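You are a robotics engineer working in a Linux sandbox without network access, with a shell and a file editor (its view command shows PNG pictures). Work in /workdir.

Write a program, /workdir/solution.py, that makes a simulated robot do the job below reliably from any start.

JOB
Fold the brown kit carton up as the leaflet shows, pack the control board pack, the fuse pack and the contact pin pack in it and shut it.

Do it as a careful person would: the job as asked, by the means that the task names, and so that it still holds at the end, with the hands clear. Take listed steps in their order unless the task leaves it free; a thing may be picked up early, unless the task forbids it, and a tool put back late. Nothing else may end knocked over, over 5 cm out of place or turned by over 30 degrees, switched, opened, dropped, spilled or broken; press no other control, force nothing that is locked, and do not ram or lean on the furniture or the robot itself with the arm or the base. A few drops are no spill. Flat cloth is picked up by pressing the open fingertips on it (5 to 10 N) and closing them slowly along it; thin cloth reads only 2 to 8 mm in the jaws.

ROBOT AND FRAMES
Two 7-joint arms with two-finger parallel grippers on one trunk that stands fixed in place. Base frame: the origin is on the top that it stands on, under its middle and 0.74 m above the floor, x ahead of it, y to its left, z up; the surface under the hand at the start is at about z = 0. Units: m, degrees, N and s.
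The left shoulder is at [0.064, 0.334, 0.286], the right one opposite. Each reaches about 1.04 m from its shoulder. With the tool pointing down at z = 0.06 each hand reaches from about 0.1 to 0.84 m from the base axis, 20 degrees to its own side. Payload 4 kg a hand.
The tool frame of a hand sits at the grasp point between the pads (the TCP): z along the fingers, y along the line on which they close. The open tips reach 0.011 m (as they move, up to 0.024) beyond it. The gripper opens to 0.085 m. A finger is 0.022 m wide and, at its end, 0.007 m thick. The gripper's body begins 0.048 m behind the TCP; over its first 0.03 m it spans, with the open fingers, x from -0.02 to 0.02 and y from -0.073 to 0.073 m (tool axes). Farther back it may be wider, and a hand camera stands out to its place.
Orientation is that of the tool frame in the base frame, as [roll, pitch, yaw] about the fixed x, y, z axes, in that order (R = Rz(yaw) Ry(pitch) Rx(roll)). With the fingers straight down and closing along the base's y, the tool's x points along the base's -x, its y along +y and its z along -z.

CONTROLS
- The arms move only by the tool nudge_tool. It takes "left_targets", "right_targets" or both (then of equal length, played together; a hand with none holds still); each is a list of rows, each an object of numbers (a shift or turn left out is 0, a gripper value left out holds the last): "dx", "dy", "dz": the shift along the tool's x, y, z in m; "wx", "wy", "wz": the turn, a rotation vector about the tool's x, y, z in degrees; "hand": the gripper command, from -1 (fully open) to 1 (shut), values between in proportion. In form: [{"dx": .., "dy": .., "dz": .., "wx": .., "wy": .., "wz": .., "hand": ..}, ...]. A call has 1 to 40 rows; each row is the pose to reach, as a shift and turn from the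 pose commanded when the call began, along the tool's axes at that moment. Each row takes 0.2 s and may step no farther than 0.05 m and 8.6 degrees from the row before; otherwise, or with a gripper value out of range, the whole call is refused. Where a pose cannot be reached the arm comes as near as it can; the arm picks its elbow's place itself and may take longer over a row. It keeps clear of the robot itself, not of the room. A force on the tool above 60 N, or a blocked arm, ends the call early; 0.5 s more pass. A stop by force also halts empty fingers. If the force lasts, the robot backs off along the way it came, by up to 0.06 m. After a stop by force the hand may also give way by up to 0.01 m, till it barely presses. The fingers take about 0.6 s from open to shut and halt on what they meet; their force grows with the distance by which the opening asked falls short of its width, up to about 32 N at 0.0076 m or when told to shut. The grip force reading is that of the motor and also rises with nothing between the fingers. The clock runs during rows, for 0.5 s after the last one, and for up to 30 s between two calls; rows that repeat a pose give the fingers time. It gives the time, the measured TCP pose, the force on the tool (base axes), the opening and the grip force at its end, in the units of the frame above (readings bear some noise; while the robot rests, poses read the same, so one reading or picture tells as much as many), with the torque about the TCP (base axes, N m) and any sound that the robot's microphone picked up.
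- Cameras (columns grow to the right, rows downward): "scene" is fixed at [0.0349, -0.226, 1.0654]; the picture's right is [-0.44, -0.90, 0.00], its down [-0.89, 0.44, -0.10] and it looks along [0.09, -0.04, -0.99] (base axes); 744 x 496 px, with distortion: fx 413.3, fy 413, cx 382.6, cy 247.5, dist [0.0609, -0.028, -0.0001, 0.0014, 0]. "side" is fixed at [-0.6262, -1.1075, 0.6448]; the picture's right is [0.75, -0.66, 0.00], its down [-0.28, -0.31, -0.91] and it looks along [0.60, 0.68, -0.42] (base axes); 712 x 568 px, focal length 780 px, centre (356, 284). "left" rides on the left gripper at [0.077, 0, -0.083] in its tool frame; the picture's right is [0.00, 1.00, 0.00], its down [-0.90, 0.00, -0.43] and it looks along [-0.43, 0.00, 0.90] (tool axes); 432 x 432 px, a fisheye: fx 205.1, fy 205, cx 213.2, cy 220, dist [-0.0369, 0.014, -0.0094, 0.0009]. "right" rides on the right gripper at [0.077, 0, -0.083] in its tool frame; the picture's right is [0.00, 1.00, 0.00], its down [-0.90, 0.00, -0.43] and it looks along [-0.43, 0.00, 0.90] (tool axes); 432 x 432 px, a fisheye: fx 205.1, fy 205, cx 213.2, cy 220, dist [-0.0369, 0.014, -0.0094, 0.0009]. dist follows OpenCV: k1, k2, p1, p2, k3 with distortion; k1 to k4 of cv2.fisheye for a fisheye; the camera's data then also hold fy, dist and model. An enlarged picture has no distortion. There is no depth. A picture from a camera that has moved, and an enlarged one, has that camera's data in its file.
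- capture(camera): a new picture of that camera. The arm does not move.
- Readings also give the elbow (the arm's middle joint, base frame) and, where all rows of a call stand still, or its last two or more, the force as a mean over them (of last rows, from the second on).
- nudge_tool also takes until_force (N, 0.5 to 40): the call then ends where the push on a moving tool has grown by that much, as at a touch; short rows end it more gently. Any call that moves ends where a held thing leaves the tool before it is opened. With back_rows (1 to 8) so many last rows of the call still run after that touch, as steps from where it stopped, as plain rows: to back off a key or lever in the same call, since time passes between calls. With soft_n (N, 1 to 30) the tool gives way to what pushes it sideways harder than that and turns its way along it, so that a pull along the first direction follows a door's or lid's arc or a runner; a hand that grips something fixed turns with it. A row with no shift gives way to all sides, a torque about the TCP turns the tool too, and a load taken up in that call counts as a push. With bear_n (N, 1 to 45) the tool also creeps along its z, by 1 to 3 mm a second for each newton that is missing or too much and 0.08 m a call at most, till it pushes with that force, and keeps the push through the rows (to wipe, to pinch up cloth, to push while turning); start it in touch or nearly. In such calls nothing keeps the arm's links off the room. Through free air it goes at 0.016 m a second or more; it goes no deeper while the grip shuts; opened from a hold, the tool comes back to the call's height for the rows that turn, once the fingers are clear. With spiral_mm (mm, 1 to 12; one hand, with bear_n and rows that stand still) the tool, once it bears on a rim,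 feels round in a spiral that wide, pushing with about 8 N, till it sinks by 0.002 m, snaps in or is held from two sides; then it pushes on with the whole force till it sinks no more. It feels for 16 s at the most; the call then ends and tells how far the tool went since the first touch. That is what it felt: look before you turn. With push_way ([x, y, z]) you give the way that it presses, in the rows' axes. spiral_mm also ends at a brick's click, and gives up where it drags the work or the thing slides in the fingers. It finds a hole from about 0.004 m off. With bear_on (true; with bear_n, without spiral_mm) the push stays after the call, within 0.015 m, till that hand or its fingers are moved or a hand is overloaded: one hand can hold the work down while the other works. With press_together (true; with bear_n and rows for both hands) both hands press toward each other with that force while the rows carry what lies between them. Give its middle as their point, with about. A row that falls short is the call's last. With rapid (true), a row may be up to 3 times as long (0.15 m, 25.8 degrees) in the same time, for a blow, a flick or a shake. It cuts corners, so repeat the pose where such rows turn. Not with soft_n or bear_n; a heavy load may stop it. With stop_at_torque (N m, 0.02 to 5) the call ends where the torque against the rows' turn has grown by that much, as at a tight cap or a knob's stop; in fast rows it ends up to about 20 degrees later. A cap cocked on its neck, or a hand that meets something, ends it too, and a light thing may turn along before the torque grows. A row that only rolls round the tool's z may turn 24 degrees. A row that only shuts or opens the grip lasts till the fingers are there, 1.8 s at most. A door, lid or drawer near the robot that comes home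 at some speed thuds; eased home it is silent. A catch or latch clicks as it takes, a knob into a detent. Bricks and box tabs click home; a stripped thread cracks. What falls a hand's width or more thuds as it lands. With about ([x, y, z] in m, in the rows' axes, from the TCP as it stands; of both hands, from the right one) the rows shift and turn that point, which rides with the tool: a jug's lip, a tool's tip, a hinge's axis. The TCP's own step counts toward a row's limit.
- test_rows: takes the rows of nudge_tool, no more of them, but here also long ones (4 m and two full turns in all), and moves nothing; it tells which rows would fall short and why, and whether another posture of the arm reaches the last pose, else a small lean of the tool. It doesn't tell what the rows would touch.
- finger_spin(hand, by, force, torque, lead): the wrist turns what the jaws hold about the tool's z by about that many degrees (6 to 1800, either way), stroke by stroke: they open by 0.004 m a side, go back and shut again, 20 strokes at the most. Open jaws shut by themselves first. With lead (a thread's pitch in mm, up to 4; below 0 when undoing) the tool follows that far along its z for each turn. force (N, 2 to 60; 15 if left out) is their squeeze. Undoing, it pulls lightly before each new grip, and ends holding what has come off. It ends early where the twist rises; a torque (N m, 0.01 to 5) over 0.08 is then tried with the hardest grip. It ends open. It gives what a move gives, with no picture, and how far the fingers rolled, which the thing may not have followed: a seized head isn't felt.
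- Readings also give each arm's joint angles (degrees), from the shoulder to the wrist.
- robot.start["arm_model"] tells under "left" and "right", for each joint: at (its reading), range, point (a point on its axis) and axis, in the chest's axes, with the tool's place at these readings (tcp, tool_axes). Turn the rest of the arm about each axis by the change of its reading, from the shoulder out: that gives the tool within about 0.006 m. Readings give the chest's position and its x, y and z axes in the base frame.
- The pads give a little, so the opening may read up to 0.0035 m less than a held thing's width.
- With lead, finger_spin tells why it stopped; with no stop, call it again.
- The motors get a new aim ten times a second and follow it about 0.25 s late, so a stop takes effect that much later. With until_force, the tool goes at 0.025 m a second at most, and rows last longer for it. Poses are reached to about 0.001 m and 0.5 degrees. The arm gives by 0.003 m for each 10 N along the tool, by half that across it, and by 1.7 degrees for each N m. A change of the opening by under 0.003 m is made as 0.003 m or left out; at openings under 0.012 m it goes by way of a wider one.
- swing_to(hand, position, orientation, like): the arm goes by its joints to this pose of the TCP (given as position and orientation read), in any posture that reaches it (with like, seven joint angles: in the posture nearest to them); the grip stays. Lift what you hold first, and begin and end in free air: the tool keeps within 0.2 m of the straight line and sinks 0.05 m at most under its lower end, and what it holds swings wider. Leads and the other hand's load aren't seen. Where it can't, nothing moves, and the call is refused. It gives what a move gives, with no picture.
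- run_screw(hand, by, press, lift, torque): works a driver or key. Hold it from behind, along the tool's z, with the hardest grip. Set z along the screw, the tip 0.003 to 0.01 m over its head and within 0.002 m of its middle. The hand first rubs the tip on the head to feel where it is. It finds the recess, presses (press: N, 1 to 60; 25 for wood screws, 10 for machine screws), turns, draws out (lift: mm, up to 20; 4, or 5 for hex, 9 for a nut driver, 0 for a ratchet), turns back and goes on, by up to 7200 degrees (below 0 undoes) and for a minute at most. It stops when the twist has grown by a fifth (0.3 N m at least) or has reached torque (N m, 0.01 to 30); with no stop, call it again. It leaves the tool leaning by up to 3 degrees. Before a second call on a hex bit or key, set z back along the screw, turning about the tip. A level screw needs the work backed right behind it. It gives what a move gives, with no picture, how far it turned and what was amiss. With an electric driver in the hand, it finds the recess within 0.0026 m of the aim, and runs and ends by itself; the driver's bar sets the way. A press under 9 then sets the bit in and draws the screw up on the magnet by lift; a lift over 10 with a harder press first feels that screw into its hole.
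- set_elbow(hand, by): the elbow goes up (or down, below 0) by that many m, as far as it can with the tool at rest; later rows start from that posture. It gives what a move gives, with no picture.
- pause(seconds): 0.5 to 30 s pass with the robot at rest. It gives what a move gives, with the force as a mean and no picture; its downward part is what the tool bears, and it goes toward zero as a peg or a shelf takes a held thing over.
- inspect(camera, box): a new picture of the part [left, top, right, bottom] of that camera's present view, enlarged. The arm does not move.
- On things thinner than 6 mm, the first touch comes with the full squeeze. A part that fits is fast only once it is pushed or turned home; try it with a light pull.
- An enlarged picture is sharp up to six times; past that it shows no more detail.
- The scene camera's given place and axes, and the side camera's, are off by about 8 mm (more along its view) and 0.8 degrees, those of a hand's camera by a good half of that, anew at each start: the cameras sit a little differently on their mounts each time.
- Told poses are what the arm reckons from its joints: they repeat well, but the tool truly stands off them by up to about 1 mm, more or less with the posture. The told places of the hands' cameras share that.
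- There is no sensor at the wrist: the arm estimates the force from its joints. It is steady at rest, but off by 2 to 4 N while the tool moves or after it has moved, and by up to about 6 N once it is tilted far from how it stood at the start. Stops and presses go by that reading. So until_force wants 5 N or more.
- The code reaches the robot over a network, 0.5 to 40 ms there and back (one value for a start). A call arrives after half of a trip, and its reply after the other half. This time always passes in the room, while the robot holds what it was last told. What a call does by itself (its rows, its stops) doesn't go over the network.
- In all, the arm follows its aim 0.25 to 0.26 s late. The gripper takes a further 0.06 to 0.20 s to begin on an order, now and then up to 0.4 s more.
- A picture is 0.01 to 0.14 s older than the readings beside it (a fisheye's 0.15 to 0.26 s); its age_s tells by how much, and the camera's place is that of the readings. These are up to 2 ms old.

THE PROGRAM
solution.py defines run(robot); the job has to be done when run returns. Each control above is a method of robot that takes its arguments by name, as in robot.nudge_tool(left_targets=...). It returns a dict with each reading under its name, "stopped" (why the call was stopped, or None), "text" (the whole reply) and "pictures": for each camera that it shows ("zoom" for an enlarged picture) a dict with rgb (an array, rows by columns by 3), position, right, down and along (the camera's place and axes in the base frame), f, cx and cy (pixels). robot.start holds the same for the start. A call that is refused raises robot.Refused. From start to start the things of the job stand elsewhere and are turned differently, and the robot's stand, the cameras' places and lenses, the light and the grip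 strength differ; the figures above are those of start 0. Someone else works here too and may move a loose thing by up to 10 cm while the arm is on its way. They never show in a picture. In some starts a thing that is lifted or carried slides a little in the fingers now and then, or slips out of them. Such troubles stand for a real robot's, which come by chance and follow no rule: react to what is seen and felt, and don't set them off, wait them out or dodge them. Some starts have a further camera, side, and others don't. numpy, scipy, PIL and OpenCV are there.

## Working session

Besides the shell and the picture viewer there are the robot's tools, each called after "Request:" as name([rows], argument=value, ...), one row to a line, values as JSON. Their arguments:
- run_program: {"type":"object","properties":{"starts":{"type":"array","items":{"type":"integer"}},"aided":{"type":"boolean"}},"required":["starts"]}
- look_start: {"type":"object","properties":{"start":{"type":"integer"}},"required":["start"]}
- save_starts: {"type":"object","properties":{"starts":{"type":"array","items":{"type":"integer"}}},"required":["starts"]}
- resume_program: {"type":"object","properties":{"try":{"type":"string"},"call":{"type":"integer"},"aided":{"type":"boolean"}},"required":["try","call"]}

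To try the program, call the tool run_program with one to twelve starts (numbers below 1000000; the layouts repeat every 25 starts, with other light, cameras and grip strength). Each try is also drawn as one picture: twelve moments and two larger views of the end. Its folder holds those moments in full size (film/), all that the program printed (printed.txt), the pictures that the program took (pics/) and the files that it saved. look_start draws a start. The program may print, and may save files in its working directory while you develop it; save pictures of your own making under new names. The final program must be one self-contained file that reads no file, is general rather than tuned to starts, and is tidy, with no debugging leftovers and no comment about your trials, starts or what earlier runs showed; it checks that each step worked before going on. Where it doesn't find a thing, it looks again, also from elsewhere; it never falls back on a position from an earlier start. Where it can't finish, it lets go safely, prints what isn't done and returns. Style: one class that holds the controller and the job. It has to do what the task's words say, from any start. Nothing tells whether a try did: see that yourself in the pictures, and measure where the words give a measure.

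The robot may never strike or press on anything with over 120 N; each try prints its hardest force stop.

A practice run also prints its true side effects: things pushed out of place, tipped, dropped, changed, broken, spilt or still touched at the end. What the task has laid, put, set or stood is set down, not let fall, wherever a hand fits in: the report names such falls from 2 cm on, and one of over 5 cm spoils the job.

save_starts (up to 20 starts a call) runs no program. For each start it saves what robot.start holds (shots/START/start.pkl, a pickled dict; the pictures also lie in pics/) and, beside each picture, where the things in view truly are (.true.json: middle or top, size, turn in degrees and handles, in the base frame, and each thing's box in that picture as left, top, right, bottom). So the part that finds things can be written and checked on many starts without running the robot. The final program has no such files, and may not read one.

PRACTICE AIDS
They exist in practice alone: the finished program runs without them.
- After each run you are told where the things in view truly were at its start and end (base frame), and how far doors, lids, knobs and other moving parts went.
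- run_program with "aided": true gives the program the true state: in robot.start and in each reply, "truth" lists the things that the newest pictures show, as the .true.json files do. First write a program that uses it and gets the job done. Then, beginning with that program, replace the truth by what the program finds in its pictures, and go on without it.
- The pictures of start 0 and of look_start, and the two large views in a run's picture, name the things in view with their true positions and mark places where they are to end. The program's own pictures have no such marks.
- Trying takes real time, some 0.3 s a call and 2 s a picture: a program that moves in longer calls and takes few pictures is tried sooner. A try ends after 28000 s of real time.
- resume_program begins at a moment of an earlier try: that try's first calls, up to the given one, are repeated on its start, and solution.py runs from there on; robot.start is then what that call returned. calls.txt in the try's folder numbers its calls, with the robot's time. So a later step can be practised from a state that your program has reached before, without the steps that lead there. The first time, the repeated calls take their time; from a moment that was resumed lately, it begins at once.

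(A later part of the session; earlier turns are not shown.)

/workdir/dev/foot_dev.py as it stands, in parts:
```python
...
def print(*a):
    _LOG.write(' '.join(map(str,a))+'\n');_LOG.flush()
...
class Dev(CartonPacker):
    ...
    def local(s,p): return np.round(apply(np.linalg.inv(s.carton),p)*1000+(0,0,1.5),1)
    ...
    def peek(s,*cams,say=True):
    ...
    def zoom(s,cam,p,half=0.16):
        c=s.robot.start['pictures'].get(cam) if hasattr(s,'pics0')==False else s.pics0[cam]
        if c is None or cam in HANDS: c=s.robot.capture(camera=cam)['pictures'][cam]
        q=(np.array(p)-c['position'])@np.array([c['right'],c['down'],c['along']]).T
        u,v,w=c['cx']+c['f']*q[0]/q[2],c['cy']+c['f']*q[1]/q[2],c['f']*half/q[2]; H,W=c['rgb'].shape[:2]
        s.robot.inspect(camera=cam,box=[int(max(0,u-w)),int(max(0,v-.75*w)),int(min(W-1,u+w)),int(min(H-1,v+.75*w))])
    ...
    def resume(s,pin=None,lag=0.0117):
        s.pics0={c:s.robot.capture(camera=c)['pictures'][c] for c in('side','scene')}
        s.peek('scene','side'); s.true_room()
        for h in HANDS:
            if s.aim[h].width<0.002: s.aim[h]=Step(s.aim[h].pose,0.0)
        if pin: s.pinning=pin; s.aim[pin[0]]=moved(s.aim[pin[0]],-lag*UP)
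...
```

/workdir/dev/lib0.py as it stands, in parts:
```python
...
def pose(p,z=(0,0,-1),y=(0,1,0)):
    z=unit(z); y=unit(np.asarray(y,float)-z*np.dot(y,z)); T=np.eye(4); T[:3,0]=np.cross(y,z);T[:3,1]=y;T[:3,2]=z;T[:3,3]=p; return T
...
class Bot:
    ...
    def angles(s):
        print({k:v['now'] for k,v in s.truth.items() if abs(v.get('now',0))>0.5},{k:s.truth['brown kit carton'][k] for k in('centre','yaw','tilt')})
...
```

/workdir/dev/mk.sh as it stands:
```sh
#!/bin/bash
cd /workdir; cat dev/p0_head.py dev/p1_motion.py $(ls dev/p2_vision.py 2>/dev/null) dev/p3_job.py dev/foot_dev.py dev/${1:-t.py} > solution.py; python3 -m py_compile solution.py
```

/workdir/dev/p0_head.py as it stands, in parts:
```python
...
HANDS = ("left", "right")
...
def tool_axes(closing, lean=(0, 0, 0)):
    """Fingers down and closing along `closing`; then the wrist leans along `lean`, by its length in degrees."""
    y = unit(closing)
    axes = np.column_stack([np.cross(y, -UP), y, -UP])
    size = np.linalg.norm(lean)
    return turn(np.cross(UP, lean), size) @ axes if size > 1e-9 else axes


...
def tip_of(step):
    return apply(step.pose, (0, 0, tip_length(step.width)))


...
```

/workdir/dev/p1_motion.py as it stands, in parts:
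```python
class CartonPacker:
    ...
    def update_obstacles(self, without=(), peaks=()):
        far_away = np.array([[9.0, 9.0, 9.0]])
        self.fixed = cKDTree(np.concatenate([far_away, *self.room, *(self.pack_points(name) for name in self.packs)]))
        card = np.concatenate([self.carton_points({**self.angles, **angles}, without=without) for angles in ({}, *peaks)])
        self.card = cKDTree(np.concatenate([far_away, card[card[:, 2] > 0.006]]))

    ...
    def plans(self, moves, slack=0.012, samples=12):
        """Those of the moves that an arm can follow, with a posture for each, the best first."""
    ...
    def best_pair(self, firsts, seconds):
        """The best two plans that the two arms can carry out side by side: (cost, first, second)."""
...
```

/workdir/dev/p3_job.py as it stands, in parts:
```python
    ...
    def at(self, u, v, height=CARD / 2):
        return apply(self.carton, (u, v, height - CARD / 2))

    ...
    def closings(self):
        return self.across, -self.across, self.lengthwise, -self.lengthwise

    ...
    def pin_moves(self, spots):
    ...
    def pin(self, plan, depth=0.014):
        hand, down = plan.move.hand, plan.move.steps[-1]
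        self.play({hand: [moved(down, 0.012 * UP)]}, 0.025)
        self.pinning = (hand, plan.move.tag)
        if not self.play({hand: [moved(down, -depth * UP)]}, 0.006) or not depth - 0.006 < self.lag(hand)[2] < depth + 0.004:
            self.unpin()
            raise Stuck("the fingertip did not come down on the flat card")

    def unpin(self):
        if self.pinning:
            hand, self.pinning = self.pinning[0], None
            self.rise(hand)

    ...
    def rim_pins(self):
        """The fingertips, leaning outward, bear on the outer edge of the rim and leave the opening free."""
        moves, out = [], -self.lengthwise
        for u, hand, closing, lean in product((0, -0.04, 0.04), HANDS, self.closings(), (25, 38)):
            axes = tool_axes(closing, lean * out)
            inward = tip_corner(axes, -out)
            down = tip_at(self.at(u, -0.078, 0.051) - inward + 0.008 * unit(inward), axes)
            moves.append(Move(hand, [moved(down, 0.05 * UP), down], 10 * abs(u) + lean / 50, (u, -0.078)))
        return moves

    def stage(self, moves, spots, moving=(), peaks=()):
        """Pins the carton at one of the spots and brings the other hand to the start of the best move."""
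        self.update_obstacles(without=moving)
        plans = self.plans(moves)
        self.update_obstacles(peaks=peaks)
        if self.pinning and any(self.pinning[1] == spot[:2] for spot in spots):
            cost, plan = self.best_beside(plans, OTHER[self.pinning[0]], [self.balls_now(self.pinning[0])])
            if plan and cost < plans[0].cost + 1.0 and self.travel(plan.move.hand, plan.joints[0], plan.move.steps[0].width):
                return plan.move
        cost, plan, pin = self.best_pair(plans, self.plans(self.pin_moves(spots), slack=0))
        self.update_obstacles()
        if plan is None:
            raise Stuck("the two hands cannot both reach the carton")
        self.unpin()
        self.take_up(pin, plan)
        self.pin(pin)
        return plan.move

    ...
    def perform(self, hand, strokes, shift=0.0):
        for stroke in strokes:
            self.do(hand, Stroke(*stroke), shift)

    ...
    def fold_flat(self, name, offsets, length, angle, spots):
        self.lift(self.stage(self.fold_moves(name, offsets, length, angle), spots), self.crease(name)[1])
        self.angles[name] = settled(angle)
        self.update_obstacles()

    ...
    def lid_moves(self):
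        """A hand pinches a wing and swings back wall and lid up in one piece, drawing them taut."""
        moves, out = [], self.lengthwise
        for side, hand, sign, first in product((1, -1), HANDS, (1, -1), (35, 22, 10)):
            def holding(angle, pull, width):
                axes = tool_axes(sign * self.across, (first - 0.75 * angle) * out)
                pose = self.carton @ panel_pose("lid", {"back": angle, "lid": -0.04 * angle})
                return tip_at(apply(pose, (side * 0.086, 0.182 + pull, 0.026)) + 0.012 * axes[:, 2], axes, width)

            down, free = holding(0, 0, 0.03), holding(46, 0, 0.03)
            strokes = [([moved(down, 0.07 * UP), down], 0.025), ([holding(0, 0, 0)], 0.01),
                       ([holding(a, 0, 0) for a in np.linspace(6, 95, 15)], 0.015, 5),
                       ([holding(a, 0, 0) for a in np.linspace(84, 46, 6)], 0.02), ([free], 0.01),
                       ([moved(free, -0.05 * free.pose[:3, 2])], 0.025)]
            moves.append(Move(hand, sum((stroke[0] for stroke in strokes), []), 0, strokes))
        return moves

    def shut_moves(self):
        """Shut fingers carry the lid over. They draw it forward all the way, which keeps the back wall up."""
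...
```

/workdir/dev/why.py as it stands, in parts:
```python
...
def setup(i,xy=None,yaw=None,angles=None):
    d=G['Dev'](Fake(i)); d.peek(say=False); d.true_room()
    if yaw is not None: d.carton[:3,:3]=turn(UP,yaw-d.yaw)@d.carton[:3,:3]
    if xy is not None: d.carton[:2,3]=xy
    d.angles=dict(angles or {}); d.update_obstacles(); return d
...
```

```bash
cd /workdir; python3 - <<'E'
p='dev/p3_job.py'; s=open(p).read()
s=s.replace('''        for side, hand, sign, first in product((1, -1), HANDS, (1, -1), (35, 22, 10)):
            def holding(angle, pull, width):
                axes = tool_axes(sign * self.across, (first - 0.75 * angle) * out)''','''        for side, hand, sign, first, last in product((1, -1), HANDS, (1, -1), (20, 0, -20), (-36, -50)):
            def holding(angle, pull, width):
                axes = tool_axes(sign * self.across, np.interp(angle, (0, 95), (first, last)) * out)''')
s=s.replace("sum((stroke[0] for stroke in strokes), []), 0, strokes","sum((stroke[0] for stroke in strokes), []), 1.5 - (first - last) / 50, strokes")
s=s.replace('''        cost, plan, pin = self.best_pair(plans, self.plans(self.pin_moves(spots), slack=0))''','''        cost, plan, pin = self.best_pair(plans, self.plans(self.pin_moves(spots), slack=0) if spots else self.plans(self.rim_pins(), slack=0.005))''')
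s=s.replace("        self.pin(pin)\n        return plan.move","        self.pin(pin, 0.014 if spots else 0.008)\n        return plan.move")
s=s.replace("product((0, -0.04, 0.04), HANDS, self.closings(), (25, 38))","product((0, -0.045, 0.045), HANDS, self.closings(), (25, 38, 50))")
open(p,'w').write(s)
E
cat > dev/t.py <<'E'
LID=('back','lid','flap','far wing','near wing')
def trial(d):
    d.resume(('right',(0,0.05)),0.0115); d.loud=False
    for name,s in (('near wing',1),('far wing',-1)):
        d.fold_flat(name,(0,),0.040,155,[(s*0.045,0.21,0),(s*0.055,0.175,0.3)])
        d.peek('scene','side')
    d.loud=True; d.show=LID; d.watch=(d.at(0,0.05,0.08),0.2)
    m=d.stage(d.lid_moves(),[],LID); d.perform(m.hand,m.tag)
    d.unpin(); d.angles.update(back=40,lid=0); d.peek('scene','side')
    m=d.stage(d.shut_moves(),[],LID)
    d.watch=(d.at(0,0.01,0.05),0.14)
    d.perform(m.hand,m.tag); d.unpin(); d.robot.pause(seconds=5); d.peek('scene','side'); d.zoom('side',*d.watch)
E
dev/mk.sh; cat > /tmp/w.py <<'E'
import sys; sys.path.insert(0,'/workdir/dev')
from why import *
A={'far side':89,'near side':89,'front':90,'rim':80,'inner':99,'flap':95,'far wing':87,'near wing':87,**{e+' '+k+' ear':88 for e in('far','near') for k in('front','back')}}
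for xc,yc in ((.256,-0.02),(.256,-0.126),(.256,-0.2),(.2,-0.13),(.3,-0.1),(.17,-0.13)):
  d=setup(5,(xc,yc),6,A); d.packs={}; d.room=[]; d.update_obstacles(without=LID)
  P=d.plans(d.lid_moves());Q=d.plans(d.rim_pins(),slack=0.005)
  c,p,q=d.best_pair(P,Q); print(xc,yc,len(P),len(Q),round(c,2),p and (p.move.hand,d.local(tip_of(p.move.steps[1])),p.move.cost,q.move.tag,q.move.steps[0].pose[:3,2].round(2)))
  d.angles.update(back=42,lid=0);d.update_obstacles(without=LID); P=d.plans(d.shut_moves());  c,p,q=d.best_pair(P,Q); print('   ',len(P),len(Q),c,p and (p.move.hand,p.move.cost,q.move.tag,q.move.cost))
E
python3 /tmp/w.py
```

```text
0.256 -0.02 81 102 3.55 ('left', array([-86. , 186.1,  16.2]), 0.9, (0.045, -0.078), array([-0.04,  0.42, -0.91]))
    15 102 inf None
0.256 -0.126 80 72 3.38 ('left', array([-86. , 182. ,  15.5]), 0.78, (0.045, -0.078), array([-0.08,  0.76, -0.64]))
    33 72 4.442717971475983 ('left', 0.8, (0.045, -0.078), 1.45)
0.256 -0.2 63 72 3.16 ('left', array([ 86. , 177.9,  16.2]), 0.3799999999999999, (0, -0.078), array([-0.08,  0.76, -0.64]))
    36 72 3.3979949990319516 ('left', 0.8, (0.045, -0.078), 1.45)
0.2 -0.13 49 33 4.91 ('left', array([ 86. , 182. ,  15.5]), 0.78, (0.045, -0.078), array([-0.08,  0.76, -0.64]))
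    18 33 inf None
0.3 -0.1 85 110 2.89 ('left', array([ 86. , 177.9,  16.2]), 0.3799999999999999, (0, -0.078), array([-0.08,  0.76, -0.64]))
    33 110 3.980179751133629 ('left', 0.8, (0.045, -0.078), 1.45)
0.17 -0.13 23 21 inf None
    18 21 inf None
```

```bash
cd /workdir; ls dev; wc -l dev/*.py solution.py
```

```text
blank.png
common.py
e1.py
fake.py
foot_dev.py
kin.py
lib0.py
log.sh
mk.sh
p0_head.py
p1_motion.py
p3_job.py
s1.png
s2.png
sheet.py
t.py
why.py
zs.py
    25 dev/common.py
    10 dev/e1.py
    33 dev/fake.py
    95 dev/foot_dev.py
    17 dev/kin.py
    70 dev/lib0.py
   167 dev/p0_head.py
   346 dev/p1_motion.py
   310 dev/p3_job.py
    16 dev/sheet.py
    12 dev/t.py
    20 dev/why.py
    11 dev/zs.py
   930 solution.py
  2062 total
```

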